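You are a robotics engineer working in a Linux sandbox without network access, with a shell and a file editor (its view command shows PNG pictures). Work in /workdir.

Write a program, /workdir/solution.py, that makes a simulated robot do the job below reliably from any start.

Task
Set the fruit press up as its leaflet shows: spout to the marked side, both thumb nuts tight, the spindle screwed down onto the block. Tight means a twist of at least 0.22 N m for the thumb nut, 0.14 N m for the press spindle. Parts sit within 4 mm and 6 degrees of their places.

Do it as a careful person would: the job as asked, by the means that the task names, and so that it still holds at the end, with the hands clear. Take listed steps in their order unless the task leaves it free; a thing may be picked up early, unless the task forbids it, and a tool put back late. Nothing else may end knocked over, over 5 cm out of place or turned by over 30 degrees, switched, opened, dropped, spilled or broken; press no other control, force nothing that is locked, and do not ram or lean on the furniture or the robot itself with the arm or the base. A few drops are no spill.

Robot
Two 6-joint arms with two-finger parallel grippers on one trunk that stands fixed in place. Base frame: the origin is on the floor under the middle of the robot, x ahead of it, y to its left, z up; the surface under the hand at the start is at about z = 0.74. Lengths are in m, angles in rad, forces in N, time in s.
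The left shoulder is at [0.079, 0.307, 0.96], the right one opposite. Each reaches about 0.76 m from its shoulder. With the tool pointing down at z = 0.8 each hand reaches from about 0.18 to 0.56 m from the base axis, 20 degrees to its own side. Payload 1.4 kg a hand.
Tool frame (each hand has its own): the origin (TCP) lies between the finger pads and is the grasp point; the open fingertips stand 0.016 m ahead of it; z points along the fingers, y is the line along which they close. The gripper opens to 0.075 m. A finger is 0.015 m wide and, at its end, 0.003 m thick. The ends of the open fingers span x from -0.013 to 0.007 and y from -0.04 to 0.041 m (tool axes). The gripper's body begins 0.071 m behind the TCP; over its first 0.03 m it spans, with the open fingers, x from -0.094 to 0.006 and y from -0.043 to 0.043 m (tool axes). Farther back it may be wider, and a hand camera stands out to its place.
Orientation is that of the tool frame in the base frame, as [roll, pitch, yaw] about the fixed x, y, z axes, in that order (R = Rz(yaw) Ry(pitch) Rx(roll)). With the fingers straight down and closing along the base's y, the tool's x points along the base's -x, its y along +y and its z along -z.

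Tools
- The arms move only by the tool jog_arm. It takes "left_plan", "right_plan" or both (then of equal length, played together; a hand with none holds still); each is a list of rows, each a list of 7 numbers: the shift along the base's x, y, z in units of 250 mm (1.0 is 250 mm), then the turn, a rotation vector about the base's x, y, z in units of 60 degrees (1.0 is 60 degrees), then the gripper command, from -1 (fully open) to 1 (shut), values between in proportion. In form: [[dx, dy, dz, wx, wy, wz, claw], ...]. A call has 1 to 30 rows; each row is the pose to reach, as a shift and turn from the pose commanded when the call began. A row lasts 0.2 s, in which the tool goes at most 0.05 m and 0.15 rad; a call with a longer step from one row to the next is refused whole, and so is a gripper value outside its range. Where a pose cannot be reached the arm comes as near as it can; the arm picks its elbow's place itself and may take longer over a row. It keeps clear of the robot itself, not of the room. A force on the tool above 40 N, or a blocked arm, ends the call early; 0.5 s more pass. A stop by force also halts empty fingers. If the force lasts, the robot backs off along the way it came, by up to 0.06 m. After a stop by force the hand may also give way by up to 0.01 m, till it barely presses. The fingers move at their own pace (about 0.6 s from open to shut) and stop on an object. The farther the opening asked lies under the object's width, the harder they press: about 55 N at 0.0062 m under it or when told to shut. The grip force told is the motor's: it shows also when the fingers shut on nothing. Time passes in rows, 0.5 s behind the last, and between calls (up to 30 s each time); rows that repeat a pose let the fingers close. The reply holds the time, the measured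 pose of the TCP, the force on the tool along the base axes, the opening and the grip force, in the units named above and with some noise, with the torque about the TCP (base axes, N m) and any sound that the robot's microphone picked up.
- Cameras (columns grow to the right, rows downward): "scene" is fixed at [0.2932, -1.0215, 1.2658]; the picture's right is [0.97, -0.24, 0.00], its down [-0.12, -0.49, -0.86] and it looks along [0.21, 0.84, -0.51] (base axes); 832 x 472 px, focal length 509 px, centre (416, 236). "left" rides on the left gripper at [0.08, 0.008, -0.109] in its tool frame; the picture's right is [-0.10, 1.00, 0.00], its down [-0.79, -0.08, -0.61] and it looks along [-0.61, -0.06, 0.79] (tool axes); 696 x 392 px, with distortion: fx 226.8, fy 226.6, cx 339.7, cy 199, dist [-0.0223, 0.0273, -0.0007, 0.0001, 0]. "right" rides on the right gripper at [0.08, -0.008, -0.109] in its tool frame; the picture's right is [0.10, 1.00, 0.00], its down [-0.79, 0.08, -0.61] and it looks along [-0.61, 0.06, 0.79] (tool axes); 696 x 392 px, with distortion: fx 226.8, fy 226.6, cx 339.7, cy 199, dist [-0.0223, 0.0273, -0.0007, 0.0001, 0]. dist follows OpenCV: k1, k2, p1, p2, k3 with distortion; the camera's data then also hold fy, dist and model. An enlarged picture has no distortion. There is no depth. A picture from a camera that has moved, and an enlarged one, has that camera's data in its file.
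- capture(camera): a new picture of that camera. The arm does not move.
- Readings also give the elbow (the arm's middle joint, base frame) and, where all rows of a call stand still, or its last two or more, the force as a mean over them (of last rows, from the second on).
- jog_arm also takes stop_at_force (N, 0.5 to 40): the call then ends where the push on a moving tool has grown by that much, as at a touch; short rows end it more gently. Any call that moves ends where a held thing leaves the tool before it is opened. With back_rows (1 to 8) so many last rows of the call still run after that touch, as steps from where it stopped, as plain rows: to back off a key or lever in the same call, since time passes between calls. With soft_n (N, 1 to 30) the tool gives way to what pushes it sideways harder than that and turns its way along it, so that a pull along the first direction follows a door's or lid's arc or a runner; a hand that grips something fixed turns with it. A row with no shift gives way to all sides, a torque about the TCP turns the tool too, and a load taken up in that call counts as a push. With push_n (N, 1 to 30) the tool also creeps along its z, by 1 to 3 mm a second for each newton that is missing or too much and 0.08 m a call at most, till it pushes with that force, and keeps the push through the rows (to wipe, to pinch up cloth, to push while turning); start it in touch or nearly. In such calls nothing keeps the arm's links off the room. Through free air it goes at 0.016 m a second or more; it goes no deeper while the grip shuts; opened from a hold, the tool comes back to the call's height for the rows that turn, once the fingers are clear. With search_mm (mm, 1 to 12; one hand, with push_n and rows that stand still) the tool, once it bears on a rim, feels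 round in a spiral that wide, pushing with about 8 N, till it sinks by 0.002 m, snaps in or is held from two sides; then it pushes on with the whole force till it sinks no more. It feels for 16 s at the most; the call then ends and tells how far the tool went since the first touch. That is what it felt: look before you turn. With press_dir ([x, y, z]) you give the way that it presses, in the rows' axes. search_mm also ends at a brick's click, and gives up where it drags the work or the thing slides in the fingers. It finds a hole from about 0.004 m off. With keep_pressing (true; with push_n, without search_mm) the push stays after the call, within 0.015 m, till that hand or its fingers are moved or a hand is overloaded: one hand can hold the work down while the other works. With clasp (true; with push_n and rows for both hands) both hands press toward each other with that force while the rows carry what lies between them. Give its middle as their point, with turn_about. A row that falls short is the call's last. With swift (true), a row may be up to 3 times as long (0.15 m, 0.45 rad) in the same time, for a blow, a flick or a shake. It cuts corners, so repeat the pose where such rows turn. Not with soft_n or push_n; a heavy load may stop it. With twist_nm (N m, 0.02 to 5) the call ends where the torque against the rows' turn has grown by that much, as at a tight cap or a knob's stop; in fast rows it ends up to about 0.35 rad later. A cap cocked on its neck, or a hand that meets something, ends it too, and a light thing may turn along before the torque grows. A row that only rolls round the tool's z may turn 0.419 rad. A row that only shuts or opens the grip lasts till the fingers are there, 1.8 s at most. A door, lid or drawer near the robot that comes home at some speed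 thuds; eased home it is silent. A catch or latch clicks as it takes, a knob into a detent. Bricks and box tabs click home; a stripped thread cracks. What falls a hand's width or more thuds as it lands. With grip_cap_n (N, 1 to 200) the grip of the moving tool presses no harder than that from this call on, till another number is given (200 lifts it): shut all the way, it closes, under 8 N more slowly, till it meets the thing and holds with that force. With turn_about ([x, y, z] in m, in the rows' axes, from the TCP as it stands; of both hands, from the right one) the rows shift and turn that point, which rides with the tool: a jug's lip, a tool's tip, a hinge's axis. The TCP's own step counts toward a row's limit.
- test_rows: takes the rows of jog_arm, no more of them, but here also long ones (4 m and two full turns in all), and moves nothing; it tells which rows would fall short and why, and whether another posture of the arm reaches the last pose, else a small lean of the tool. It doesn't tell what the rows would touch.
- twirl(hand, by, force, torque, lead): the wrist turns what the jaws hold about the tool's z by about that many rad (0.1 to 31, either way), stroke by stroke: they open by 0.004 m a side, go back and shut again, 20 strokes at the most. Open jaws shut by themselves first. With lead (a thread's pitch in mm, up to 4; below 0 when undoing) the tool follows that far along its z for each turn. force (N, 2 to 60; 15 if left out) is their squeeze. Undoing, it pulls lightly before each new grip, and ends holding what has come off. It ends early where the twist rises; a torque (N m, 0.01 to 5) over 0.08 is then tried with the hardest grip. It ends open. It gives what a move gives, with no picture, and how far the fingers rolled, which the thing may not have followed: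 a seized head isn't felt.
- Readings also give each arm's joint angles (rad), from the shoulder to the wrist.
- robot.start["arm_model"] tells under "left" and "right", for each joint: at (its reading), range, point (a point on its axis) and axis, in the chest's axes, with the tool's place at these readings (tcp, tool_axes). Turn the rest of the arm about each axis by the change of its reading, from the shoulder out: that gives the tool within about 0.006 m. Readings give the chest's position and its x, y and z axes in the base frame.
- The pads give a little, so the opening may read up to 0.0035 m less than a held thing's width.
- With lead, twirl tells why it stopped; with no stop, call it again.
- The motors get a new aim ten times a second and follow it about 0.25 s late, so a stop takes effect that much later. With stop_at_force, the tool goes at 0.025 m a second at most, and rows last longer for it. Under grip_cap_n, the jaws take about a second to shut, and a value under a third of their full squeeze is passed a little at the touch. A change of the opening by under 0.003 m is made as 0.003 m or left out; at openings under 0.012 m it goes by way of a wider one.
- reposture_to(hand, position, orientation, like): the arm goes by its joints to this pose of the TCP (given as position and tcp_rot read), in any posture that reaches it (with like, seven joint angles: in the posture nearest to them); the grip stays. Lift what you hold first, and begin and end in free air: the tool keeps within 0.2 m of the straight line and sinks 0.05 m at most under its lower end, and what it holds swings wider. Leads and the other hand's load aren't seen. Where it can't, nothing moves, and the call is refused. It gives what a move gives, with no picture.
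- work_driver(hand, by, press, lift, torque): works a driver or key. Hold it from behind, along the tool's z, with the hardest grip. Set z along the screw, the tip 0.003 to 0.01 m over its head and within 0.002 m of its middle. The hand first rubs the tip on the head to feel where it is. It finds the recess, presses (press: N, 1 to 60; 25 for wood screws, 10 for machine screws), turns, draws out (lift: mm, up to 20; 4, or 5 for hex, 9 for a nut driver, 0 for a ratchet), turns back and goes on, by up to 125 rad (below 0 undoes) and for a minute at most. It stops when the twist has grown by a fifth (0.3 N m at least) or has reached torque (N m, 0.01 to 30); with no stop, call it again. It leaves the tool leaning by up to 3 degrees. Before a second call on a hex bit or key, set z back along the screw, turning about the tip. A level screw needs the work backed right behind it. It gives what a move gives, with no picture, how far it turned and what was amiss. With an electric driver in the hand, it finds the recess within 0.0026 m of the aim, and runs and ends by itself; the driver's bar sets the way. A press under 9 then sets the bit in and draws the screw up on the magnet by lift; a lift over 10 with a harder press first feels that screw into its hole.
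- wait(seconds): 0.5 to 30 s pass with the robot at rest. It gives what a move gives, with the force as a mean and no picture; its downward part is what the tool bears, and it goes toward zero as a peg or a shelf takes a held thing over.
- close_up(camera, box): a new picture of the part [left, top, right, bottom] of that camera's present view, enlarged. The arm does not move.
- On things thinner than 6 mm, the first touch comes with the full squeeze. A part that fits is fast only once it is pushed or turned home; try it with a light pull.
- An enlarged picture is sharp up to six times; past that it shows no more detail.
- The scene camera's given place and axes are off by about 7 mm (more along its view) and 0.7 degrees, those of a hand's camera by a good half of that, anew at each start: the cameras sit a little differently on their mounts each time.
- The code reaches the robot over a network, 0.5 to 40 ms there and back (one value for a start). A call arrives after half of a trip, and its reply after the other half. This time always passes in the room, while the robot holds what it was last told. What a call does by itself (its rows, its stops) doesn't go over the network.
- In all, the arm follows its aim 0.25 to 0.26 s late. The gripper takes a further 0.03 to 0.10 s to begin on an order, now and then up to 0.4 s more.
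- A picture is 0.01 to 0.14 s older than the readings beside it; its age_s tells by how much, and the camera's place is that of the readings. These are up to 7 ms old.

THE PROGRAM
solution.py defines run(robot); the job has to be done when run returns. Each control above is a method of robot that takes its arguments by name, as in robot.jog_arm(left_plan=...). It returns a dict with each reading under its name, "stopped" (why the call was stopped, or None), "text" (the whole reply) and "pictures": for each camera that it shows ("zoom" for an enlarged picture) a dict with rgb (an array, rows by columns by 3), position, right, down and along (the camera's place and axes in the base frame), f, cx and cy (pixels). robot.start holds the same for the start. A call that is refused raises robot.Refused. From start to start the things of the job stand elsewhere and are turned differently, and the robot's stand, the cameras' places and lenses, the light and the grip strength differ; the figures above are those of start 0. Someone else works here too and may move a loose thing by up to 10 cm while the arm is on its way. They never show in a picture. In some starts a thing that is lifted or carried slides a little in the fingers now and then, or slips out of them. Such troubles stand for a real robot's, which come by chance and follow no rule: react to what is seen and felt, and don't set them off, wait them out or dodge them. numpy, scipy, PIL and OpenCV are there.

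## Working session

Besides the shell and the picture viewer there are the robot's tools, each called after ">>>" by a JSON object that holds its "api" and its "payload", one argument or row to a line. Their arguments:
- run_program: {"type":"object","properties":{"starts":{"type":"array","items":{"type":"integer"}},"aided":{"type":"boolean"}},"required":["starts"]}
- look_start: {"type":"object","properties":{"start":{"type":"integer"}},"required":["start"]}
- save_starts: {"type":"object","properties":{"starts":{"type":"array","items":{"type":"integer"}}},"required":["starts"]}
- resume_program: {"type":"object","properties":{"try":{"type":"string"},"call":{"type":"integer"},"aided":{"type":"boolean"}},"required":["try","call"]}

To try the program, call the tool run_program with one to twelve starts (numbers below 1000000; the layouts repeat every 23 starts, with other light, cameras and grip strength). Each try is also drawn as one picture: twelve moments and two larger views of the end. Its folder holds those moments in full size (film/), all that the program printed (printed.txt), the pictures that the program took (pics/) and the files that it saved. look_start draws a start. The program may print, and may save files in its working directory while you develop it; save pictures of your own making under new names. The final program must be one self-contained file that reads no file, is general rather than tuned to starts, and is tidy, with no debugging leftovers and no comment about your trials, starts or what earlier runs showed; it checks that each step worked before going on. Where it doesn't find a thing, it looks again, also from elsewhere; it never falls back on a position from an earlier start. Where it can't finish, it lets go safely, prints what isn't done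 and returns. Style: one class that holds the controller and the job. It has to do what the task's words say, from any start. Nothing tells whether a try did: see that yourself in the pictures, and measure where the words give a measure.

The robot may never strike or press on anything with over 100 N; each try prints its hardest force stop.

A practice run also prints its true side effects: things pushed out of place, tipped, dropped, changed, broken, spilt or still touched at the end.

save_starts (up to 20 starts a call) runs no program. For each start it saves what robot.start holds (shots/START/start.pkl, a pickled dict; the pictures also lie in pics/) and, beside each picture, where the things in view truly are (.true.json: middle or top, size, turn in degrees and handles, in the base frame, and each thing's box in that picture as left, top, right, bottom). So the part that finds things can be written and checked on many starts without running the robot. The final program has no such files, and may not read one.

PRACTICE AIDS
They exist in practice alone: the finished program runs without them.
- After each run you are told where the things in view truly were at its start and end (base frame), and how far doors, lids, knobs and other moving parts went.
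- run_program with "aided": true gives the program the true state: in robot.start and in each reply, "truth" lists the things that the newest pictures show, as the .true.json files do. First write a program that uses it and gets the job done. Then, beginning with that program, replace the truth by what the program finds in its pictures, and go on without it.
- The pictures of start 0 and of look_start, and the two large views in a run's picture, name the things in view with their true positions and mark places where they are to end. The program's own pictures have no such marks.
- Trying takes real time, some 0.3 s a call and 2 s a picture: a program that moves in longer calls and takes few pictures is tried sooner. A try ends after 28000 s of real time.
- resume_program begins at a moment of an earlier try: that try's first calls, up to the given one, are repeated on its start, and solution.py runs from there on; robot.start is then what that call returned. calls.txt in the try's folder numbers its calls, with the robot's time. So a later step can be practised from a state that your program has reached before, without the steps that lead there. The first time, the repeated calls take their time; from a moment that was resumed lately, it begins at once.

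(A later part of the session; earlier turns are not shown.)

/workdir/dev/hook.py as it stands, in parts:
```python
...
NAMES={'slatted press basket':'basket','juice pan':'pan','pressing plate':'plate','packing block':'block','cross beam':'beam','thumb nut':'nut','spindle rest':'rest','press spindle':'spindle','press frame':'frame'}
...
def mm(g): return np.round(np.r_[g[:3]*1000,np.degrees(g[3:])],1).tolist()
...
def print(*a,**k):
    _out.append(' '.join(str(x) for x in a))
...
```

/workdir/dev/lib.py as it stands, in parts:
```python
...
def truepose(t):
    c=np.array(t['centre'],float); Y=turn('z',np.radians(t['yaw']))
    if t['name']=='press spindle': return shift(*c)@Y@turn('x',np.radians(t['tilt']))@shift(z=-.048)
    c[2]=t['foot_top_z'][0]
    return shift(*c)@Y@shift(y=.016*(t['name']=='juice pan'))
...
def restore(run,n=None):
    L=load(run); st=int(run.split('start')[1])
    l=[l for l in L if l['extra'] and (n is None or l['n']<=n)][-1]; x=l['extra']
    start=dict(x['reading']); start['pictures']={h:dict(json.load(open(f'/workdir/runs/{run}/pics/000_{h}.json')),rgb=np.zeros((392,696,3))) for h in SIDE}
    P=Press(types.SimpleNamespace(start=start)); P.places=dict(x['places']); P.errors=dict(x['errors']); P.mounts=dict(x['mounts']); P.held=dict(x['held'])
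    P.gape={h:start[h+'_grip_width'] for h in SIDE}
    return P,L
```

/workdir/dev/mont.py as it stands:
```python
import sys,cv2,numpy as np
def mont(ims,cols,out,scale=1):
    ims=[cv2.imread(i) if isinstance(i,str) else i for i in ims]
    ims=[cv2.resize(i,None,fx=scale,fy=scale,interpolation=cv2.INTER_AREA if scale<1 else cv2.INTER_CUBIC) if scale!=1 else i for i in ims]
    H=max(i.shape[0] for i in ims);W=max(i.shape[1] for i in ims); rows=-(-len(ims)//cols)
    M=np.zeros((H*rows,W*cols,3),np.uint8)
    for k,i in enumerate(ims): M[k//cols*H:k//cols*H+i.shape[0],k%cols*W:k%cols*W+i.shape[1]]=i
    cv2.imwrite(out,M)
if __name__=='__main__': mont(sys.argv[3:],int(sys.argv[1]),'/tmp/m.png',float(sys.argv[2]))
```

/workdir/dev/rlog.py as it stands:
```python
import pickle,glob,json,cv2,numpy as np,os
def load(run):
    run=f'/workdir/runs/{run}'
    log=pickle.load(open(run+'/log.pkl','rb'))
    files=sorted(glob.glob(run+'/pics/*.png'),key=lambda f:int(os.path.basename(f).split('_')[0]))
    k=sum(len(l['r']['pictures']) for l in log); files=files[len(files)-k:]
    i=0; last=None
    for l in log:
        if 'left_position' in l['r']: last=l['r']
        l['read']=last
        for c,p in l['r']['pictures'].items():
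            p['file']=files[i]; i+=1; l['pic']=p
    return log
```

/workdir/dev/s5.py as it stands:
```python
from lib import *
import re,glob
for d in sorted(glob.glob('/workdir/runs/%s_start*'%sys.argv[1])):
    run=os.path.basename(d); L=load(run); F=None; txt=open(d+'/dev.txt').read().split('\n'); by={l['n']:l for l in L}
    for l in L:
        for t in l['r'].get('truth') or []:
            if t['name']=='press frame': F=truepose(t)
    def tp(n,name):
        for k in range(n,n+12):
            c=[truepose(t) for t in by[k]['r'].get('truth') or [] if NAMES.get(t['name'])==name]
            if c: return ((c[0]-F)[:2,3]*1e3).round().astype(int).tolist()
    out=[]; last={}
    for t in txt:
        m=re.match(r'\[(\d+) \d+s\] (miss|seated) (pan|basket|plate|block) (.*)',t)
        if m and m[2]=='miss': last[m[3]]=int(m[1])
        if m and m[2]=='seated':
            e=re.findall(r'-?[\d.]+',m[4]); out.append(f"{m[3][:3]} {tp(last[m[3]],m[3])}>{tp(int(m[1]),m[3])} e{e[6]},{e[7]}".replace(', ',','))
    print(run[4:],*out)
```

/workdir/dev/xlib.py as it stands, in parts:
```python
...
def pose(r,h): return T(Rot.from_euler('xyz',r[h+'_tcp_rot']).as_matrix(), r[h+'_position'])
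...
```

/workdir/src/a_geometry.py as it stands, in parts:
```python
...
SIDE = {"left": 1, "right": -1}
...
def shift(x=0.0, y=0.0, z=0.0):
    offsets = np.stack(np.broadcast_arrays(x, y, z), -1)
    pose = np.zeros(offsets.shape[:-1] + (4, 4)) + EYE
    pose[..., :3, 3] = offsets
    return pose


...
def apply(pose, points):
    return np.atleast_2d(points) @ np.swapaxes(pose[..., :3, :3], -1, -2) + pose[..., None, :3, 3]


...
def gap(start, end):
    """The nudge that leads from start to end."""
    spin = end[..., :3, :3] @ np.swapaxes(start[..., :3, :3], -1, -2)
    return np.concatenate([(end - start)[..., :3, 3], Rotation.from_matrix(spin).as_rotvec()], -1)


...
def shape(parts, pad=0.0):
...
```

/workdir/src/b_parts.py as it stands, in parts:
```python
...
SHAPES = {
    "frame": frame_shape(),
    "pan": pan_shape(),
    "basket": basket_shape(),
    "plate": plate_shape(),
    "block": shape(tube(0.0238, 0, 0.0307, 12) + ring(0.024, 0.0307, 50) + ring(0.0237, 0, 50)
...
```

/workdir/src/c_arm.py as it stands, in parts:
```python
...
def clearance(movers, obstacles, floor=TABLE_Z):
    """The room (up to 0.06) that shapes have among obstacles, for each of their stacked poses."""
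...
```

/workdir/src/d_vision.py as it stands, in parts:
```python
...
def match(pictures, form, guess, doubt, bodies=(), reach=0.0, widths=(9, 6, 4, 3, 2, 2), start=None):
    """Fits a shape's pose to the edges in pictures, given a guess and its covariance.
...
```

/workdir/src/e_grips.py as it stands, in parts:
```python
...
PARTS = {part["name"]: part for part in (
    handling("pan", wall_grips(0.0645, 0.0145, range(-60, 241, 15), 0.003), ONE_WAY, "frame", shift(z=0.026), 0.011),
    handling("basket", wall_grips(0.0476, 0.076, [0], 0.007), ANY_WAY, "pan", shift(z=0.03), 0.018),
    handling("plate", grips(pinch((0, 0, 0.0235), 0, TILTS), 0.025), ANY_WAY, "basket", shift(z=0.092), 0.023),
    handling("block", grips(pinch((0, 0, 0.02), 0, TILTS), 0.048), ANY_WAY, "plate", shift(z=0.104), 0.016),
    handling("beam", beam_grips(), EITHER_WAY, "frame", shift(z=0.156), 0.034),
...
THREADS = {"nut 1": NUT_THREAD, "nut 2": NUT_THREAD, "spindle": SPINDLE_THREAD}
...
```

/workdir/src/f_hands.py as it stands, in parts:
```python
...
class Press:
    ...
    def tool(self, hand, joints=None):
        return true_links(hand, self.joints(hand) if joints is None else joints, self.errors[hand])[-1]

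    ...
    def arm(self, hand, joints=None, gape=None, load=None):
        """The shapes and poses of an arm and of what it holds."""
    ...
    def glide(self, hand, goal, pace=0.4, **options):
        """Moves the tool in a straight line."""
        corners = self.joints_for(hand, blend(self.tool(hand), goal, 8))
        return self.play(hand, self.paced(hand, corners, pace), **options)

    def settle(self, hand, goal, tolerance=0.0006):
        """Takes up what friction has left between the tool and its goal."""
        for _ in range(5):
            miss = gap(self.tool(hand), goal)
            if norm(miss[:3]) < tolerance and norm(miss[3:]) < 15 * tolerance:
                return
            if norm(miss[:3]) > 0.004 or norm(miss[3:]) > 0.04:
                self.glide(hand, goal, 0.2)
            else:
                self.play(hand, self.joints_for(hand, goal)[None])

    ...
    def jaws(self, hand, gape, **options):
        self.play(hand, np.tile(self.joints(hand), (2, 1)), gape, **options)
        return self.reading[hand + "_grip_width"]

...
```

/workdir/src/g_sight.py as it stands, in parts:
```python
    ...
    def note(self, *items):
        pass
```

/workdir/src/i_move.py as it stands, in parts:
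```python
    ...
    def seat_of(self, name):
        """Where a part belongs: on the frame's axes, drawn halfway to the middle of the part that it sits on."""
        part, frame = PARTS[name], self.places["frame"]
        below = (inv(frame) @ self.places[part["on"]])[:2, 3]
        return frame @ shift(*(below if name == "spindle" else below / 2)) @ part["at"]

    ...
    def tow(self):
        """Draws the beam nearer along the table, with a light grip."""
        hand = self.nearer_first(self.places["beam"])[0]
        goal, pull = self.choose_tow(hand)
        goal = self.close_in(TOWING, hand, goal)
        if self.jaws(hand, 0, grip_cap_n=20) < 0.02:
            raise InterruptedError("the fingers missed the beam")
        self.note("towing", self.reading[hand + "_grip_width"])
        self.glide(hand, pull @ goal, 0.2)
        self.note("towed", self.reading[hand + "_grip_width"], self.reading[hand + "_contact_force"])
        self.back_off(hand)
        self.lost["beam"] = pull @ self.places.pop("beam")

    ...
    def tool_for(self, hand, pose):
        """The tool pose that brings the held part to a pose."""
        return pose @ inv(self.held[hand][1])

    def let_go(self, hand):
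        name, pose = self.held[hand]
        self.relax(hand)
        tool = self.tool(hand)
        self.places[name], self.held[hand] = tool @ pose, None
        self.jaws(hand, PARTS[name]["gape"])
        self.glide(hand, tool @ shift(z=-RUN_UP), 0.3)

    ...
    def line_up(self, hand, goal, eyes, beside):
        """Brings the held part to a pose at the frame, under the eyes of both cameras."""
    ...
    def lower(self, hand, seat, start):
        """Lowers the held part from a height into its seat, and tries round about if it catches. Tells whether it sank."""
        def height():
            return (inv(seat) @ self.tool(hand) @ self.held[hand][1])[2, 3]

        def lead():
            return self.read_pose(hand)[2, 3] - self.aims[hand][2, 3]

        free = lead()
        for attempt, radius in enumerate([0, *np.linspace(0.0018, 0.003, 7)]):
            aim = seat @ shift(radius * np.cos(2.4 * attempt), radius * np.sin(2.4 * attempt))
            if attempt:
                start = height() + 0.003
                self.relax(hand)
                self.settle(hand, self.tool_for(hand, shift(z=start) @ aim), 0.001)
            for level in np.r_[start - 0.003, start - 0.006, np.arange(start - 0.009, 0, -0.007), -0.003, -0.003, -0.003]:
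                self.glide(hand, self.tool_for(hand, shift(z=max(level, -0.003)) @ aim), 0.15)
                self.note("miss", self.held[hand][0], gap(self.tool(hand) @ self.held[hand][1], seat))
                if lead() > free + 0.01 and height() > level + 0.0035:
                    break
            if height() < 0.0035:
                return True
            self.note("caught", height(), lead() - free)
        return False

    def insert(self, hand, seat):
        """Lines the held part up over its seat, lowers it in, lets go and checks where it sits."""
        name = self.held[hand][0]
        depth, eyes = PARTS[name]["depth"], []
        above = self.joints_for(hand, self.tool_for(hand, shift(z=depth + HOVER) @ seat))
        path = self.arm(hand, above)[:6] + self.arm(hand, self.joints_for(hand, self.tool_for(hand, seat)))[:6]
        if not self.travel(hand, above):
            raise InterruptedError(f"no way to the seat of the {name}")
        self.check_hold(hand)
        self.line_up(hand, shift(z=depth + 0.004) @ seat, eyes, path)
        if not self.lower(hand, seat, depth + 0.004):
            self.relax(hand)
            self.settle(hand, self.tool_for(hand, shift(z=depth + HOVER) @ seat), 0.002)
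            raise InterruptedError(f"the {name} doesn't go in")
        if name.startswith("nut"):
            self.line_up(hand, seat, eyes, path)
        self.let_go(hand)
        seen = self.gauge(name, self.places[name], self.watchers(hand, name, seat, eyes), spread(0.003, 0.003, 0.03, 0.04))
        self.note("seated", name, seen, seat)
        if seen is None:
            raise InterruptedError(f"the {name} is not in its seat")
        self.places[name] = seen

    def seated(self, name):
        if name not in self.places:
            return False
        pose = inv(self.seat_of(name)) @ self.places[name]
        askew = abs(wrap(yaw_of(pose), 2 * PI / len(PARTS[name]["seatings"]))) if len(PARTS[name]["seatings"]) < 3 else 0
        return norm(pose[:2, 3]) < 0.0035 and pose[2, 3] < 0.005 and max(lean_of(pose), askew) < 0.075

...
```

View /workdir/runs/021_start1/film.png

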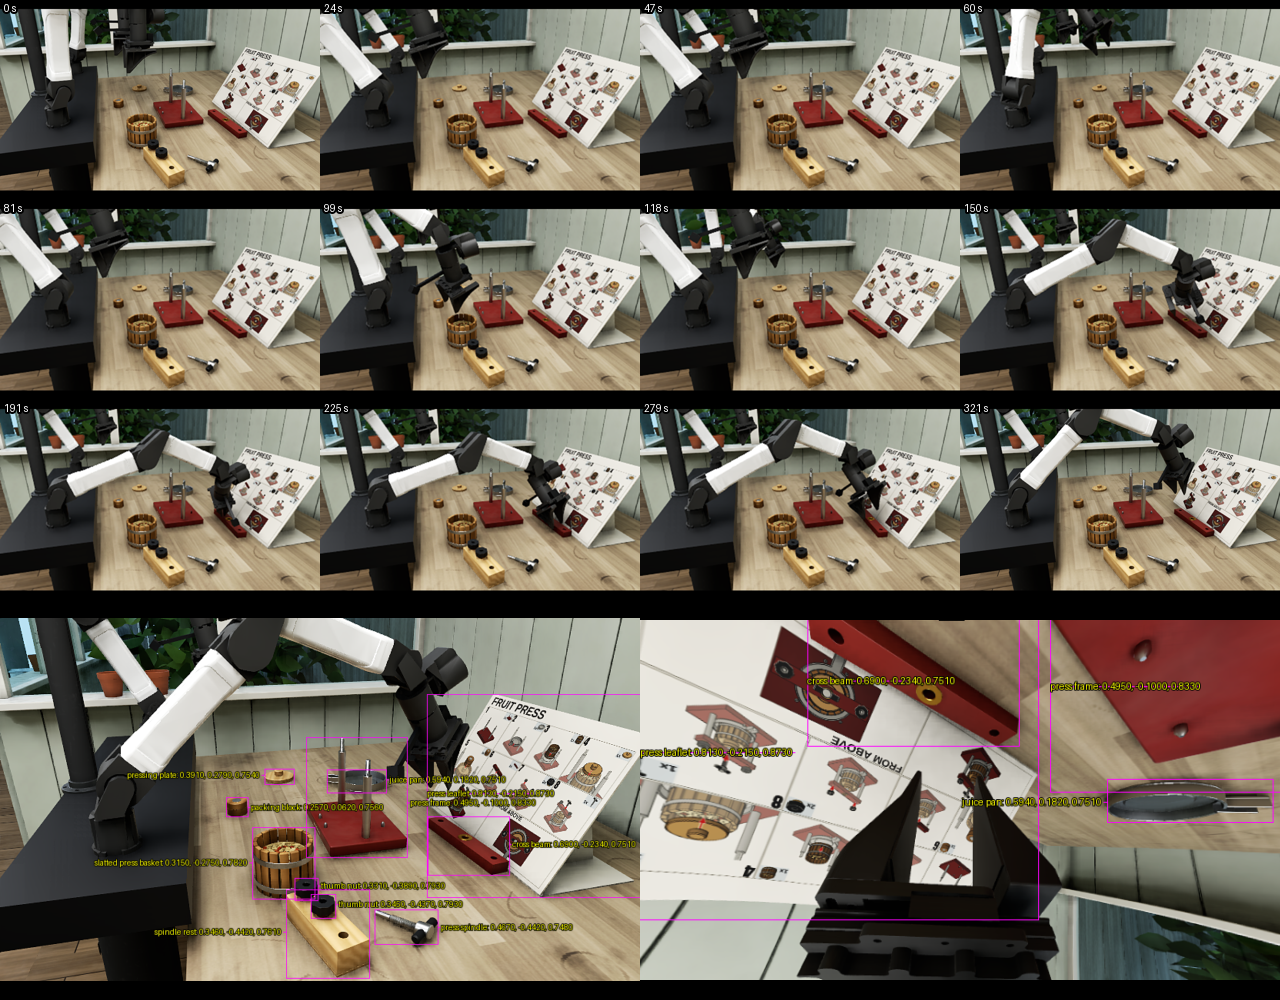

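```bash
cd /workdir; ls runs/021_start1/*.png; sed -n '/TRUE before/,/^\[124 /p' runs/021_start1/dev.txt | cut -c1-200; cd dev;  python - <<'P'
from lib import *
L=load('021_start1')
P,_=restore('021_start1',100)
print(P.errors['right'].round(3))
for l in L:
    if 95<=l['n']<=108 and l['name']=='jog_arm':
        r=l['r']; h='left' if 'left_plan' in l['args'] else 'right'
        P.reading=r; T=P.tool(h); w=r[h+'_grip_width']
        print(l['n'],h,r['time_s'],r[h+'_contact_force'],w,r[h+'_grasp_force'],'tips',apply(T,[(.006,-w/2,.016),(.006,w/2,.016)]).ravel())
P
```

```text
runs/021_start1/film.png
runs/021_start1/z151_towing.png
runs/021_start1/z94_before.png
TRUE before [0.659, -0.235, 0.751] -84.0 0
[94 133s] plan beam left cost inf final tilt 30 heading -84 at [-0.06   0.     0.012]
[94 133s] plan beam right cost 1.8 final tilt 42 heading 81 at [-0.03   -0.      0.0218]
[96 150s] look right beam 0.83 [-0.9, -0.2, 1.5, 0.2, 0.0, -0.0] vs true [-0.0, -0.1, 1.0, 0.2, -0.5, 0.0]
[98 151s] look right beam 0.82 [-0.3, -0.6, -0.4, 0.1, 0.0, 0.0] vs true [-0.3, -0.7, 0.5, 0.2, -0.5, 0.0]
  [105] stopped: stopped in row 1 (right hand): the held thing left the tool; the commanded pose is now the measured one
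Trying again: stopped in row 1 (right hand): the held thing left the tool; the commanded pose is now the measured one
[109 165s] look right beam 0.84 [7.7, 0.6, 0.6, 0.0, -0.1, -4.3] vs true [1.3, -2.1, 1.1, 0.2, -0.6, -0.3]
[109 165s] plan beam left cost inf final tilt 30 heading -88 at [-0.06   0.     0.012]
[109 165s] plan beam right cost 1.93 final tilt 42 heading 77 at [-0.03   -0.      0.0218]
[111 179s] look right beam 0.85 [-1.4, 1.4, 0.0, 0.0, -0.0, 0.2] vs true [-0.1, -0.7, 1.1, 0.2, -0.6, -0.1]
[113 181s] look right beam 0.82 [-0.4, -3.0, -0.3, -0.1, -0.1, -0.2] vs true [-0.5, -3.8, 0.9, 0.1, -0.7, -0.3]
  [120] stopped: stopped in row 2 (right hand): the held thing left the tool; the commanded pose is now the measured one
Trying again: stopped in row 2 (right hand): the held thing left the tool; the commanded pose is now the measured one
[124 196s] look right beam 0.82 [10.3, 1.6, 1.3, 0.1, -0.0, -5.5] vs true [0.7, -2.2, 2.1, 0.1, -0.7, -0.7]
[-0.    -0.001  0.017  0.006 -0.005 -0.018  0.     0.017 -0.011  0.081  0.087  0.     0.002 -0.002  0.001 -0.002 -0.012 -0.    -0.001 -0.004 -0.002]
95 right 149.8 [-3.5, 0.1, 0.0] 0.075 0.0 tips [ 0.6795 -0.2517  0.8011  0.6078 -0.2391  0.7832]
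97 right 151.4 [-11.1, -0.1, 1.1] 0.075 0.1 tips [ 0.6834 -0.2262  0.7823  0.6113 -0.2154  0.7647]
99 right 153.0 [1.0, -1.2, 0.2] 0.075 0.0 tips [ 0.6881 -0.214   0.7612  0.6159 -0.2027  0.7442]
100 right 153.7 [-7.0, 0.4, 1.0] 0.075 0.0 tips [ 0.6911 -0.2134  0.76    0.6191 -0.2023  0.7424]
101 right 154.4 [3.7, -0.3, -0.3] 0.075 0.2 tips [ 0.6916 -0.2133  0.7598  0.6196 -0.2023  0.7419]
102 right 155.2 [4.3, 0.7, -0.6] 0.075 0.1 tips [ 0.6898 -0.2137  0.7596  0.6178 -0.2022  0.7421]
103 right 155.9 [-0.2, 0.6, -0.9] 0.075 0.0 tips [ 0.6889 -0.2139  0.7596  0.6168 -0.2029  0.7421]
104 right 156.6 [-2.9, 0.7, -0.2] 0.075 0.0 tips [ 0.6894 -0.2142  0.7639  0.6173 -0.203   0.7465]
105 right 160.0 [5.3, 0.3, -0.5] 0.0246 0.0 tips [ 0.6645 -0.208   0.7629  0.6408 -0.2043  0.7573]
106 right 161.6 [1.6, -0.8, 0.1] 0.0448 0.1 tips [ 0.6725 -0.2094  0.7661  0.6293 -0.2026  0.7563]
107 right 163.5 [0.8, 0.9, 0.1] 0.0448 0.0 tips [ 0.6622 -0.241   0.8044  0.619  -0.2342  0.7945]
108 right 165.4 [2.2, -0.1, -0.5] 0.0448 0.0 tips [ 0.6142 -0.2775  0.8852  0.5704 -0.2761  0.8761]
```

```bash
cd /workdir; python - <<'P'
def sub(f,a,b):
    s=open(f).read(); assert s.count(a)==1,(f,a,s.count(a)); open(f,'w').write(s.replace(a,b))
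sub('src/f_hands.py','''        """Takes up what friction has left between the tool and its goal."""
        for _ in range(5):
            miss = gap(self.tool(hand), goal)
            if norm(miss[:3]) < tolerance and norm(miss[3:]) < 15 * tolerance:
''','''        """Takes up what friction has left between the tool and its goal, asking for less as the tries go on."""
        for limit in np.maximum(tolerance, [0, 0, 0, 0.0008, 0.0011, 0.0014, 0.0018, 0.0022]):
            miss = gap(self.tool(hand), goal)
            if norm(miss[:3]) < limit and norm(miss[3:]) < 15 * limit:
''')
sub('src/i_move.py','''        """Draws the beam nearer along the table, with a light grip."""''','''        """Draws the beam nearer. The fingers brush the table as they close, so that both catch it."""''')
sub('src/i_move.py','''        if self.jaws(hand, 0, grip_cap_n=20) < 0.02:''','''        self.glide(hand, shift(z=-0.007) @ goal, 0.15)
        if self.jaws(hand, 0, grip_cap_n=30) < 0.02:''')
sub('src/i_move.py','''        self.glide(hand, pull @ goal, 0.2)''','''        self.glide(hand, pull @ self.tool(hand), 0.2)''')
P
sed -n '/INSTALL block/,/INSTALL beam/p' runs/019_start17/dev.txt | grep -E "miss|seated|caught" | cut -c1-200;  sed -n '/INSTALL plate/,/INSTALL block/p' runs/019_start17/dev.txt | grep -E "miss|seated|caught" | cut -c1-200; cd dev; python s5.py 019
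```

```text
[362 402s] miss block [2.0, 3.0, -11.4, -0.7, -0.4, -0.5] F [-1.3, 1.3, -0.3] vs true [0.4, -0.7, 0.4, 0.8, 0.1, 47.8]
[374 411s] miss block [-1.0, -0.2, -2.2, 0.2, 0.1, -0.1] F [-1.1, 0.9, -0.5] vs true [0.4, -0.5, 0.2, -0.2, -0.0, 47.4]
[378 414s] miss block [0.8, -0.9, -17.6, -0.1, -0.1, 0.3] F [-2.6, 1.6, -0.6] vs true [-0.4, 0.1, -0.4, 0.1, 0.1, 48.0]
[379 415s] miss block [0.0, 1.0, -14.7, -0.0, 0.2, 0.3] F [-1.5, 1.8, 0.0] vs true [-0.7, -0.7, -0.3, -0.0, -0.2, 48.0]
[380 416s] miss block [-0.4, 0.2, -11.5, -0.0, 0.1, -0.1] F [-0.3, 0.3, 0.1] vs true [-0.2, -0.9, -0.5, -0.0, -0.1, 47.4]
[381 418s] miss block [-0.2, -0.2, -3.6, -0.1, -0.0, -0.1] F [0.9, -0.1, 0.5] vs true [-0.5, -0.6, -0.4, 0.1, -0.0, 47.4]
[382 419s] miss block [-0.6, 0.3, 0.5, -0.0, 0.1, -0.1] F [-0.6, 0.2, 0.9] vs true [-0.0, -1.1, -0.5, -0.0, -0.1, 47.4]
[383 420s] miss block [-2.3, 0.9, 1.0, 0.3, 0.6, -0.1] F [-2.5, 1.6, 2.0] vs true [-0.3, -0.6, -1.0, -0.5, -0.4, 47.4]
[384 421s] miss block [-1.9, 1.5, 0.2, 0.5, 0.8, -0.1] F [1.6, -1.5, 3.3] vs true [-0.7, -1.3, -0.2, -0.8, -0.5, 47.4]
[394 428s] seated block ([3.0, -1.1, 0.2, 0.3, -0.3, 0.1], 'vs true [0.4, -0.8, 0.2, 0.1, -0.4, 48.3]', 'z', 0.1042)
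[292 332s] miss plate [1.4, 2.0, -11.9, -0.8, -0.4, 0.1] F [-2.3, 3.2, -0.3] vs true [-0.2, 0.1, -0.1, 1.0, -0.2, 77.2]
[304 340s] miss plate [-0.8, 2.1, -4.1, 0.4, 0.4, -0.1] F [0.8, -0.3, 0.0] vs true [0.9, -1.0, 0.1, -0.6, -0.0, 77.3]
[312 344s] miss plate [0.3, -0.5, 0.1, 0.0, -0.2, -0.1] F [-0.5, 0.1, 0.0] vs true [-0.2, -0.4, -0.1, 0.1, 0.2, 77.3]
[313 345s] miss plate [-0.1, -0.1, -26.2, 0.0, -0.1, -0.2] F [-1.2, 0.5, -0.6] vs true [0.2, 0.2, 0.2, 0.0, 0.1, 77.4]
[314 346s] miss plate [-0.7, 0.2, -18.8, 0.0, 0.3, 0.3] F [5.0, -3.6, 0.3] vs true [-0.1, -1.1, 0.8, -0.2, -0.2, 77.0]
[315 348s] miss plate [1.0, -0.5, -15.8, -0.1, -0.2, 0.1] F [-8.8, 5.8, -1.8] vs true [0.1, -0.4, -0.2, 0.3, 0.1, 77.1]
[316 349s] miss plate [-1.1, 0.3, -13.6, 0.1, 0.2, 0.1] F [1.4, -0.4, -0.2] vs true [0.3, -0.2, 0.6, -0.2, -0.1, 77.2]
[317 350s] miss plate [-0.1, -0.1, -5.9, 0.2, 0.3, 0.1] F [0.7, -0.3, -0.4] vs true [0.2, -0.8, 0.9, -0.4, -0.1, 77.1]
[318 351s] miss plate [-1.2, 0.4, -0.3, 0.2, 0.2, -0.1] F [4.9, -3.0, 1.8] vs true [0.3, -0.3, 0.3, -0.3, -0.1, 77.4]
[319 352s] miss plate [-1.1, 0.8, 0.2, 0.3, 0.2, -0.1] F [-1.1, 1.4, 0.9] vs true [-0.8, -0.7, -0.2, -0.4, 0.0, 77.3]
[320 354s] miss plate [-0.9, 1.1, 0.2, 0.2, 0.3, -0.0] F [0.6, -0.8, 2.1] vs true [-1.0, -1.0, -0.2, -0.4, -0.1, 77.3]
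[330 361s] seated plate ([1.6, 0.4, -0.1, 0.1, -0.2, 0.1], 'vs true [-0.3, 0.5, -0.1, -0.0, -0.3, 77.3]', 'z', 0.0919)
start1 pan [1,-1]>[1,-1] e-0.2,0.5 bas [2,-1]>[2,-1] e-0.5,-0.3 pla [2,-1]>[2,-1] e-0.3,0.1 blo [3,-1]>[3,-1] e0.1,-0.1
start10 pan [0,0]>[0,0] e-0.1,-0.3 bas [1,-2]>[0,-1] e0.5,-0.4 pla [2,0]>[2,1] e-0.0,-0.5 blo [2,0]>[2,0] e-0.1,0.0
start11 pan [1,-1]>[1,-1] e0.1,0.4 bas [1,1]>[0,0] e0.5,0.1 pla [2,0]>[1,0] e0.4,-0.4 blo [2,0]>[2,1] e0.5,-0.6
start13 pan [2,-1]>[2,-1] e-0.0,0.1 bas [3,0]>[3,0] e-0.7,-0.3 pla [3,-1]>[2,0] e0.1,-0.2 blo [3,-2]>[3,-2] e0.6,-0.1
start14 pan [0,-1]>[0,-1] e0.5,0.6 bas [1,-1]>[1,-1] e-0.5,-0.3 pla [0,-2]>[0,-2] e0.5,-0.1 blo [1,-3]>[1,-3] e-0.2,0.2
start15 pan [1,0]>[0,0] e0.5,-0.0 bas [1,-1]>[1,-1] e0.1,0.3 pla [3,-1]>[3,-1] e-0.1,0.1 blo [3,-3]>[2,-2] e0.3,0.1
start16 pan [1,1]>[1,1] e0.3,0.2 bas [1,2]>[0,2] e0.4,-0.2 pla [2,1]>[2,1] e-0.1,-0.1 blo [2,0]>[2,0] e0.7,0.5
start17 pan [2,0]>[2,-1] e-0.1,0.7 bas [2,1]>[2,0] e0.2,0.2 pla [3,0]>[3,0] e-0.3,0.5 blo [4,0]>[4,0] e0.4,-0.8
start18 pan [0,-1]>[0,-1] e0.3,-0.2 bas [1,0]>[1,0] e-0.2,-0.6 pla [1,-1]>[1,-1] e0.1,0.4 blo [2,0]>[2,0] e-0.3,-0.6
start2 pan [2,-1]>[1,-1] e0.1,0.5 bas [2,0]>[2,-1] e0.2,0.3 pla [2,-2]>[2,-2] e0.3,0.1 blo [2,-2]>[3,-2] e-0.0,0.6
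start4 pan [1,-1]>[1,-1] e0.3,0.2 bas [1,1]>[1,0] e-0.1,0.4 pla [2,-2]>[2,-1] e0.0,0.1 blo [2,0]>[2,0] e-0.4,-0.5
start7 pan [1,-1]>[2,0] e-0.0,0.7 bas [2,2]>[2,2] e0.2,-0.6 pla [3,0]>[3,1] e-0.1,-0.5 blo [2,0]>[2,0] e0.4,-0.8
```

```bash
cd /workdir; python - <<'P'
def sub(f,a,b):
    s=open(f).read(); assert s.count(a)==1,(f,a,s.count(a)); open(f,'w').write(s.replace(a,b))
sub('src/i_move.py','''        free = lead()
        for attempt''','''        free, down = lead(), -0.003 if self.held[hand][0] in THREADS else 0.0012
        for attempt''')
sub('src/i_move.py','''np.arange(start - 0.009, 0, -0.007), -0.003, -0.003, -0.003]:''','''np.arange(start - 0.009, 0, -0.007), -0.001, -0.003, -0.003]:''')
sub('src/i_move.py','''                if lead() > free + 0.01 and height() > level + 0.0035:
''','''                if height() < down or lead() > free + 0.01 and height() > level + 0.0035:
''')
sub('src/i_move.py','''            self.line_up(hand, seat, eyes, path)
        self.let_go(hand)
''','''            self.line_up(hand, seat, eyes, path)
        elif name not in THREADS:
            self.settle(hand, self.tool_for(hand, shift(z=0.001) @ seat), 0.0008)
        self.note("miss", name, gap(self.tool(hand) @ self.held[hand][1], seat))
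        self.let_go(hand)
''')
sub('src/i_move.py','''        pose = inv(self.seat_of(name)) @ self.places[name]
''','''        pose = inv(self.places["frame"] @ PARTS[name]["at"]) @ self.places[name]
''')
sub('src/i_move.py','''norm(pose[:2, 3]) < 0.0035 and''','''norm(pose[:2, 3]) < 0.0032 and''')
P
grep -E "INSTALL|Trying|tight|sweep" runs/019_start18/dev.txt | cut -c1-150; cd dev; python - <<'P'
import re
for st in (18,):
    L=open(f'../runs/019_start{st}/dev.txt').read().split('\n')
    last=''
    for l in L:
        m=re.match(r'\[(\d+) (\d+)s\]',l)
        if m: last=m.group(0)
        if l.startswith('INSTALL'): print(l,last)
P
```

```text
INSTALL pan
INSTALL basket
INSTALL plate
INSTALL block
INSTALL beam
INSTALL nut 1
[864 869s] sweep nut 1 (np.float64(2.0228252556981645), 'left', np.float64(0.8726646259971648), np.float64(-1.658062789394613), np.float64(1.919862177
[1021 1180s] tight nut 1 0.0014 0.1449
INSTALL nut 2
[1095 1253s] sweep nut 2 (np.float64(2.0209308255751455), 'right', np.float64(0.8726646259971648), np.float64(-0.7853981633974483), np.float64(2.26892
[1221 1518s] tight nut 2 0.0006 0.1502
INSTALL spindle
[1281 1599s] sweep spindle (np.float64(1.7429256804948048), 'right', np.float64(0.8726646259971648), np.float64(-0.4363323129985824), np.float64(1.832
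[1387 1828s] tight spindle -0.0005 0.0819
[1388 1830s] sweep spindle (np.float64(1.7429256804948048), 'right', np.float64(0.8726646259971648), np.float64(-0.4363323129985824), np.float64(1.832
INSTALL pan [460 417s]
INSTALL basket [531 503s]
INSTALL plate [602 580s]
INSTALL block [667 652s]
INSTALL beam [737 730s]
INSTALL nut 1 [801 808s]
INSTALL nut 2 [1028 1189s]
INSTALL spindle [1227 1527s]
```

```bash
cd /workdir; sed -n '1,/INSTALL pan/p' runs/019_start18/dev.txt | grep -E "scan|look" | awk '{k=$5; if($5=="nut"){k=$5$6; s=$7} else s=$6; n[k]++; if(s>m[k])m[k]=s} END{for(k in n)print k,n[k],m[k]}'; sed -n '1,/INSTALL pan/p' runs/019_start18/dev.txt | grep -E "spindle" | awk '$6>0.4' | cut -c1-150 | head -30; for r in runs/019_start*; do echo -n "$r "; grep -B1 "INSTALL pan" $r/dev.txt | head -1 | cut -c1-14; done
```

```text
pan 2 0.79
spindle 7 0.66
basket 70 0.83
block 4 0.88
rest 76 0.83
beam 3 0.85
plate 2 0.74
leaflet 3 0.77
frame 2 0.84
nut1 41 0.86
nut2 89 0.86
[59 72s] scan left spindle 0.41 1.0 [ 0.4694 -0.5307  0.7433] 
[74 84s] scan right spindle 0.66 1.0 [ 0.4456 -0.5839  0.7439] 
[211 183s] look right spindle 0.61 [0.8, -3.2, -0.3, 0.4, 0.9, 0.1] vs true [2.1, -4.1, -0.2, 0.3, 0.4, -0.4]
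[459 417s] review right spindle 0.7064
runs/019_start1 [99 127s] revi
runs/019_start10 [189 291s] rev
runs/019_start11 [120 132s] rev
runs/019_start13 [105 138s] rev
runs/019_start14 [145 157s] rev
runs/019_start15 [94 127s] revi
runs/019_start16 [100 132s] rev
runs/019_start17 [99 128s] revi
runs/019_start18 [460 417s] rev
runs/019_start2 [114 135s] rev
runs/019_start4 [102 128s] rev
runs/019_start7 [213 303s] rev
```

```bash
cd /workdir; sed -n '1,/INSTALL pan/p' runs/019_start18/dev.txt | grep -E "scan|look" | grep -E "basket|rest|nut" | awk '{s=($5=="nut")?$7:$6; if(s>0.5||$3=="look")print}' | cut -c1-150 | head -70
```

```text
[50 72s] scan left rest 0.57 0.99 [ 0.4372 -0.3957  0.7438] 
[51 72s] scan left rest 0.7 1.0 [ 0.4585 -0.3013  0.7406] 
[64 84s] scan right basket 0.76 0.97 [ 0.4339 -0.2572  0.7396] 
[77 88s] scan left basket 0.8 1.0 [ 0.4321 -0.2582  0.7396] 
[105 98s] scan right basket 0.83 0.38 [ 0.4338 -0.2577  0.7392] vs true [2.0, 0.3, -0.8, 0.1, 0.0, -14.9]
[146 113s] scan right basket 0.67 0.95 [ 0.4337 -0.2585  0.7399] vs true [1.8, -0.4, -0.1, 0.0, -0.5, -13.4]
[155 117s] scan left basket 0.8 0.68 [ 0.4325 -0.2565  0.741 ] vs true [0.6, 1.5, 1.0, -0.0, 0.1, -16.4]
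[181 130s] scan right basket 0.79 0.58 [ 0.4388 -0.2568  0.7418] vs true [6.9, 1.3, 1.8, 0.2, -0.4, -14.9]
[184 130s] scan right nut 1 0.82 1.0 [ 0.4426 -0.36    0.7827] vs true [7.3, 0.2, 0.7, 0.3, -0.6, -45.9]
[201 160s] look right rest 0.31 [-11.0, -3.5, -1.0, 0.0, -0.0, 4.4] vs true [6.9, 110.4, -0.4, -0.4, -0.2, 26.9]
[203 164s] look right rest 0.46 [6.4, 16.3, 0.1, -0.0, 0.0, 0.2] vs true [24.3, 130.3, 0.7, -0.4, -0.1, 22.7]
[206 172s] look left rest 0.41 [-15.8, -3.8, 0.4, 0.2, 0.2, 0.4] vs true [2.1, 110.0, 0.9, -0.2, -0.0, 22.8]
[209 181s] look right nut 1 0.86 [-5.0, -1.9, -1.3, -0.1, -0.0, 0.2] vs true [2.4, -1.7, -0.5, 0.3, -0.6, -45.6]
[262 233s] scan left rest 0.52 0.98 [ 0.4815 -0.5292  0.7464] vs true [42.3, -113.8, 6.4, 0.1, 0.1, -42.1]
[323 292s] scan left rest 0.6 0.94 [ 0.5457 -0.43    0.7381] vs true [105.9, -14.3, -1.9, 0.1, -0.1, 23.1]
[337 301s] scan right nut 2 0.52 1.0 [0.7772 0.042  0.7433] vs true [339.6, 404.1, -38.7, 0.1, -0.1, -18.7]
[344 310s] scan left basket 0.51 1.0 [ 0.436  -0.2767  0.7361] vs true [4.3, -18.6, -3.9, -0.3, 0.5, -23.5]
[380 339s] scan right rest 0.6 0.38 [0.5959 0.0123 0.729 ] vs true [153.5, 428.4, -11.0, -0.0, 0.3, -5.8]
[402 356s] scan left rest 0.62 0.89 [ 0.4482 -0.4289  0.7358] vs true [8.4, -13.8, -4.2, -0.5, -0.4, -0.9]
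[405 356s] scan left nut 2 0.84 0.83 [ 0.439  -0.4073  0.7838] vs true [-1.0, 2.8, 1.8, -0.1, -0.4, -45.5]
[412 366s] scan right rest 0.56 0.91 [ 0.4437 -0.4225  0.7377] vs true [3.9, -7.4, -2.3, 0.4, -0.1, 0.3]
[417 374s] scan left basket 0.78 0.29 [ 0.433  -0.259   0.7386] vs true [1.2, -0.9, -1.4, 0.1, 0.0, -16.1]
[419 374s] scan left rest 0.53 0.7 [ 0.6181 -0.2545  0.7458] vs true [177.3, 161.6, 5.8, -0.0, 0.1, -6.1]
[441 403s] scan right basket 0.68 0.72 [ 0.4349 -0.2584  0.7407] vs true [3.1, -0.3, 0.7, 0.1, -0.4, -13.3]
[442 403s] scan right rest 0.83 0.75 [ 0.4429 -0.4167  0.7414] vs true [3.0, -1.6, 1.4, -0.4, -0.5, -0.5]
[444 406s] look right basket 0.71 [-1.4, 1.1, 0.2, -0.0, 0.1, -0.1] vs true [1.7, 0.7, 0.8, 0.0, -0.3, -13.4]
[446 408s] look right rest 0.79 [-0.5, 0.2, -0.5, 0.0, -0.1, 0.1] vs true [2.4, -1.4, 0.9, -0.4, -0.6, -0.3]
[448 410s] look right nut 2 0.86 [2.9, -4.6, -1.4, -0.0, -0.2, 0.1] vs true [1.9, -1.8, 0.4, 0.0, -0.5, -45.4]
```

View /workdir/runs/019_start18/film.png

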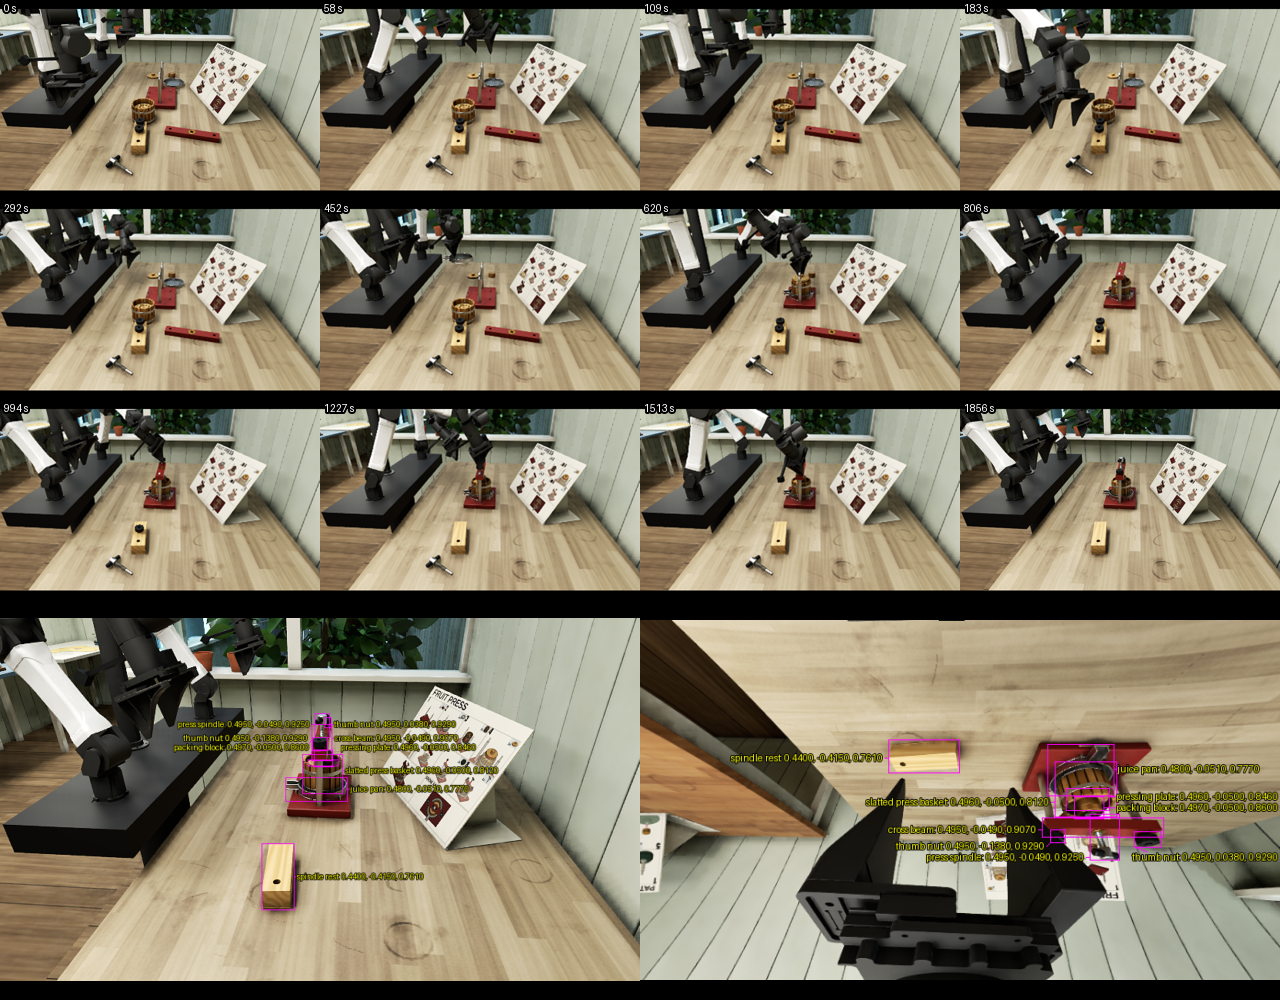

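```bash
cd /workdir/dev; cat > k1.py <<'P'
from lib import *
run,a,b,thing=sys.argv[1],int(sys.argv[2]),int(sys.argv[3]),sys.argv[4]
P,L=restore(run,a)
print([x[:150] for x in open(f'../runs/{run}/dev.txt') if x[0]=='[' and a-4<=int(x[1:].split()[0])<=b+1 and 'review' not in x][:8])
T=None
for l in L:
    if l['n']<=a and l['r'].get('truth'):
        for t in l['r']['truth']:
            if NAMES.get(t['name'])==thing: T=truepose(t)
            if NAMES.get(t['name'])=='frame': F=truepose(t)
print('believed vs true',mm(gap(T,F@inv(P.places['frame'])@P.places[thing])))
for l in L:
    if a-2<=l['n']<=b and l['name']=='jog_arm':
        r=l['r']; h='left' if 'left_plan' in l['args'] else 'right'; P.reading=r; P.held=dict.fromkeys(SIDE)
        print(l['n'],h,r[h+'_contact_force'],r[h+'_grip_width'],[round(1000*float(clearance([bd],[(SHAPES[thing],P.places[thing])],0))) for bd in P.arm(h)],P.tool(h)[:3,3])
P
OMP_NUM_THREADS=1 python k1.py 019_start10 963 973 rest;  OMP_NUM_THREADS=1 python k1.py 019_start13 177 187 spindle
```

```text
['[961 1388s] look right spindle 0.68 [1.6, 0.1, -0.6, 0.8, 1.2, -0.2] vs true [2.2, -0.4, 0.0, 1.0, 0.3, 0.2]\n', '[963 1390s] look right spindle 0.65 [0.7, -0.9, -0.1, -0.5, -0.5, 0.0] vs true [2.9, -1.3, -0.1, 0.5, -0.2, 0.2]\n', '[970 1396s] took right spindle 0.0128\n', '[973 1399s] hold right spindle 0.53 [-2.1, -1.7, 0.7, 0.0, 2.0, 1.6] \n', '[973 1399s] plan spindle right cost 4.61 stage [ 0.2189 -0.5367] tilt 12 heading -71 at \n']
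believed vs true [-0.2, -1.6, 0.6, -0.2, -0.3, -0.2]
962 right [1.9, -2.8, 0.4] 0.0325 [60, 60, 57, 18, 32, 60] [ 0.4068 -0.6219  0.7897]
964 right [-1.0, 1.2, 0.7] 0.0325 [60, 60, 32, 13, 32, 60] [ 0.4059 -0.6233  0.7632]
965 right [3.1, -1.4, -1.1] 0.0325 [60, 60, 32, 14, 33, 60] [ 0.4071 -0.6247  0.7638]
966 right [1.9, -2.8, -1.0] 0.0325 [60, 60, 31, 14, 33, 60] [ 0.4071 -0.6241  0.7629]
967 right [0.3, 0.5, 1.1] 0.0325 [60, 60, 31, 13, 33, 60] [ 0.4072 -0.6236  0.7626]
968 right [0.1, -0.6, 0.0] 0.0325 [60, 60, 30, 13, 32, 60] [ 0.4067 -0.6238  0.762 ]
969 right [0.2, -0.5, -1.1] 0.0325 [60, 60, 31, 13, 32, 60] [ 0.4066 -0.6234  0.7623]
970 right [0.6, -0.3, 0.3] 0.0128 [60, 60, 31, 16, 24, 60] [ 0.4057 -0.6244  0.7625]
971 right [-3.6, 3.9, -1.6] 0.0128 [60, 60, 60, 21, 25, 60] [ 0.4057 -0.6215  0.7938]
972 right [2.1, -1.2, -1.4] 0.0128 [60, 60, 60, 24, 30, 60] [ 0.4077 -0.6249  0.8016]
['[175 218s] look right basket 0.65 [0.8, 2.2, -0.5, 0.1, -0.0, -0.1] vs true [0.4, 1.7, -2.1, 0.1, 0.3, -103.1]\n', '[177 220s] look right basket 0.62 [-0.5, 0.1, 0.1, -0.0, 0.0, 0.0] vs true [-0.0, 1.9, -2.0, -0.0, 0.3, -103.1]\n', '[184 227s] took right basket 0.008\n', '[187 230s] hold right basket 0.64 [-2.1, -3.5, 0.5, 0.4, -1.6, -0.0] \n', '[187 230s] plan basket right cost 0.58 final tilt 38 heading 59 at \n']
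believed vs true [0.7, 2.2, -0.6, 0.5, -1.1, -0.2]
176 right [-7.0, 0.7, 0.5] 0.0268 [60, 60, 60, 60, 60, 60] [ 0.5705 -0.2883  0.8389]
178 right [-3.7, 0.1, 1.0] 0.0268 [60, 60, 60, 60, 60, 60] [ 0.585  -0.2792  0.8212]
179 right [-1.6, -0.5, 1.6] 0.0268 [60, 60, 60, 60, 60, 60] [ 0.5855 -0.2796  0.8206]
180 right [0.1, 0.4, 0.9] 0.0268 [60, 60, 60, 60, 60, 60] [ 0.5859 -0.2792  0.8212]
181 right [0.6, 0.5, 0.9] 0.0268 [60, 60, 60, 60, 60, 60] [ 0.585  -0.2797  0.8197]
182 right [-0.5, -0.3, -0.8] 0.0268 [60, 60, 60, 60, 60, 60] [ 0.5848 -0.2798  0.8192]
183 right [-1.0, -0.2, -1.0] 0.0268 [60, 60, 60, 60, 60, 60] [ 0.5839 -0.2792  0.8189]
184 right [-0.4, -0.8, 0.0] 0.008 [60, 60, 60, 60, 60, 60] [ 0.5845 -0.2809  0.8192]
185 right [3.7, 0.3, -4.5] 0.008 [60, 60, 60, 60, 60, 60] [ 0.5661 -0.2785  0.831 ]
186 right [8.2, -0.6, -5.8] 0.008 [60, 60, 60, 60, 60, 60] [ 0.5834 -0.279   0.8536]
```

```bash
cd /workdir/dev; cat > k2.py <<'P'
from lib import *
run=sys.argv[1]; L=load(run); ims=[]
for n in map(int,sys.argv[2:]):
    l=[l for l in L if l['n']==n][0]; ims.append(cv2.imread(l['pic']['file']))
    print(n,[(t['name'],t['centre'],t['yaw']) for t in l['r']['truth'] if 'spindle' in t['name']])
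h=min(i.shape[0] for i in ims); cv2.imwrite('/tmp/k2.png',np.hstack([cv2.resize(i,(int(i.shape[1]*h/i.shape[0]),h)) for i in ims]))
P
OMP_NUM_THREADS=1 python k2.py 019_start10 963 973
```

```text
963 [('press spindle', [0.372, -0.601, 0.748], 82.0), ('spindle rest', [0.398, -0.508, 0.761], -105.0)]
973 [('press spindle', [0.386, -0.59, 0.79], 59.0), ('spindle rest', [0.411, -0.492, 0.761], -103.0)]
```

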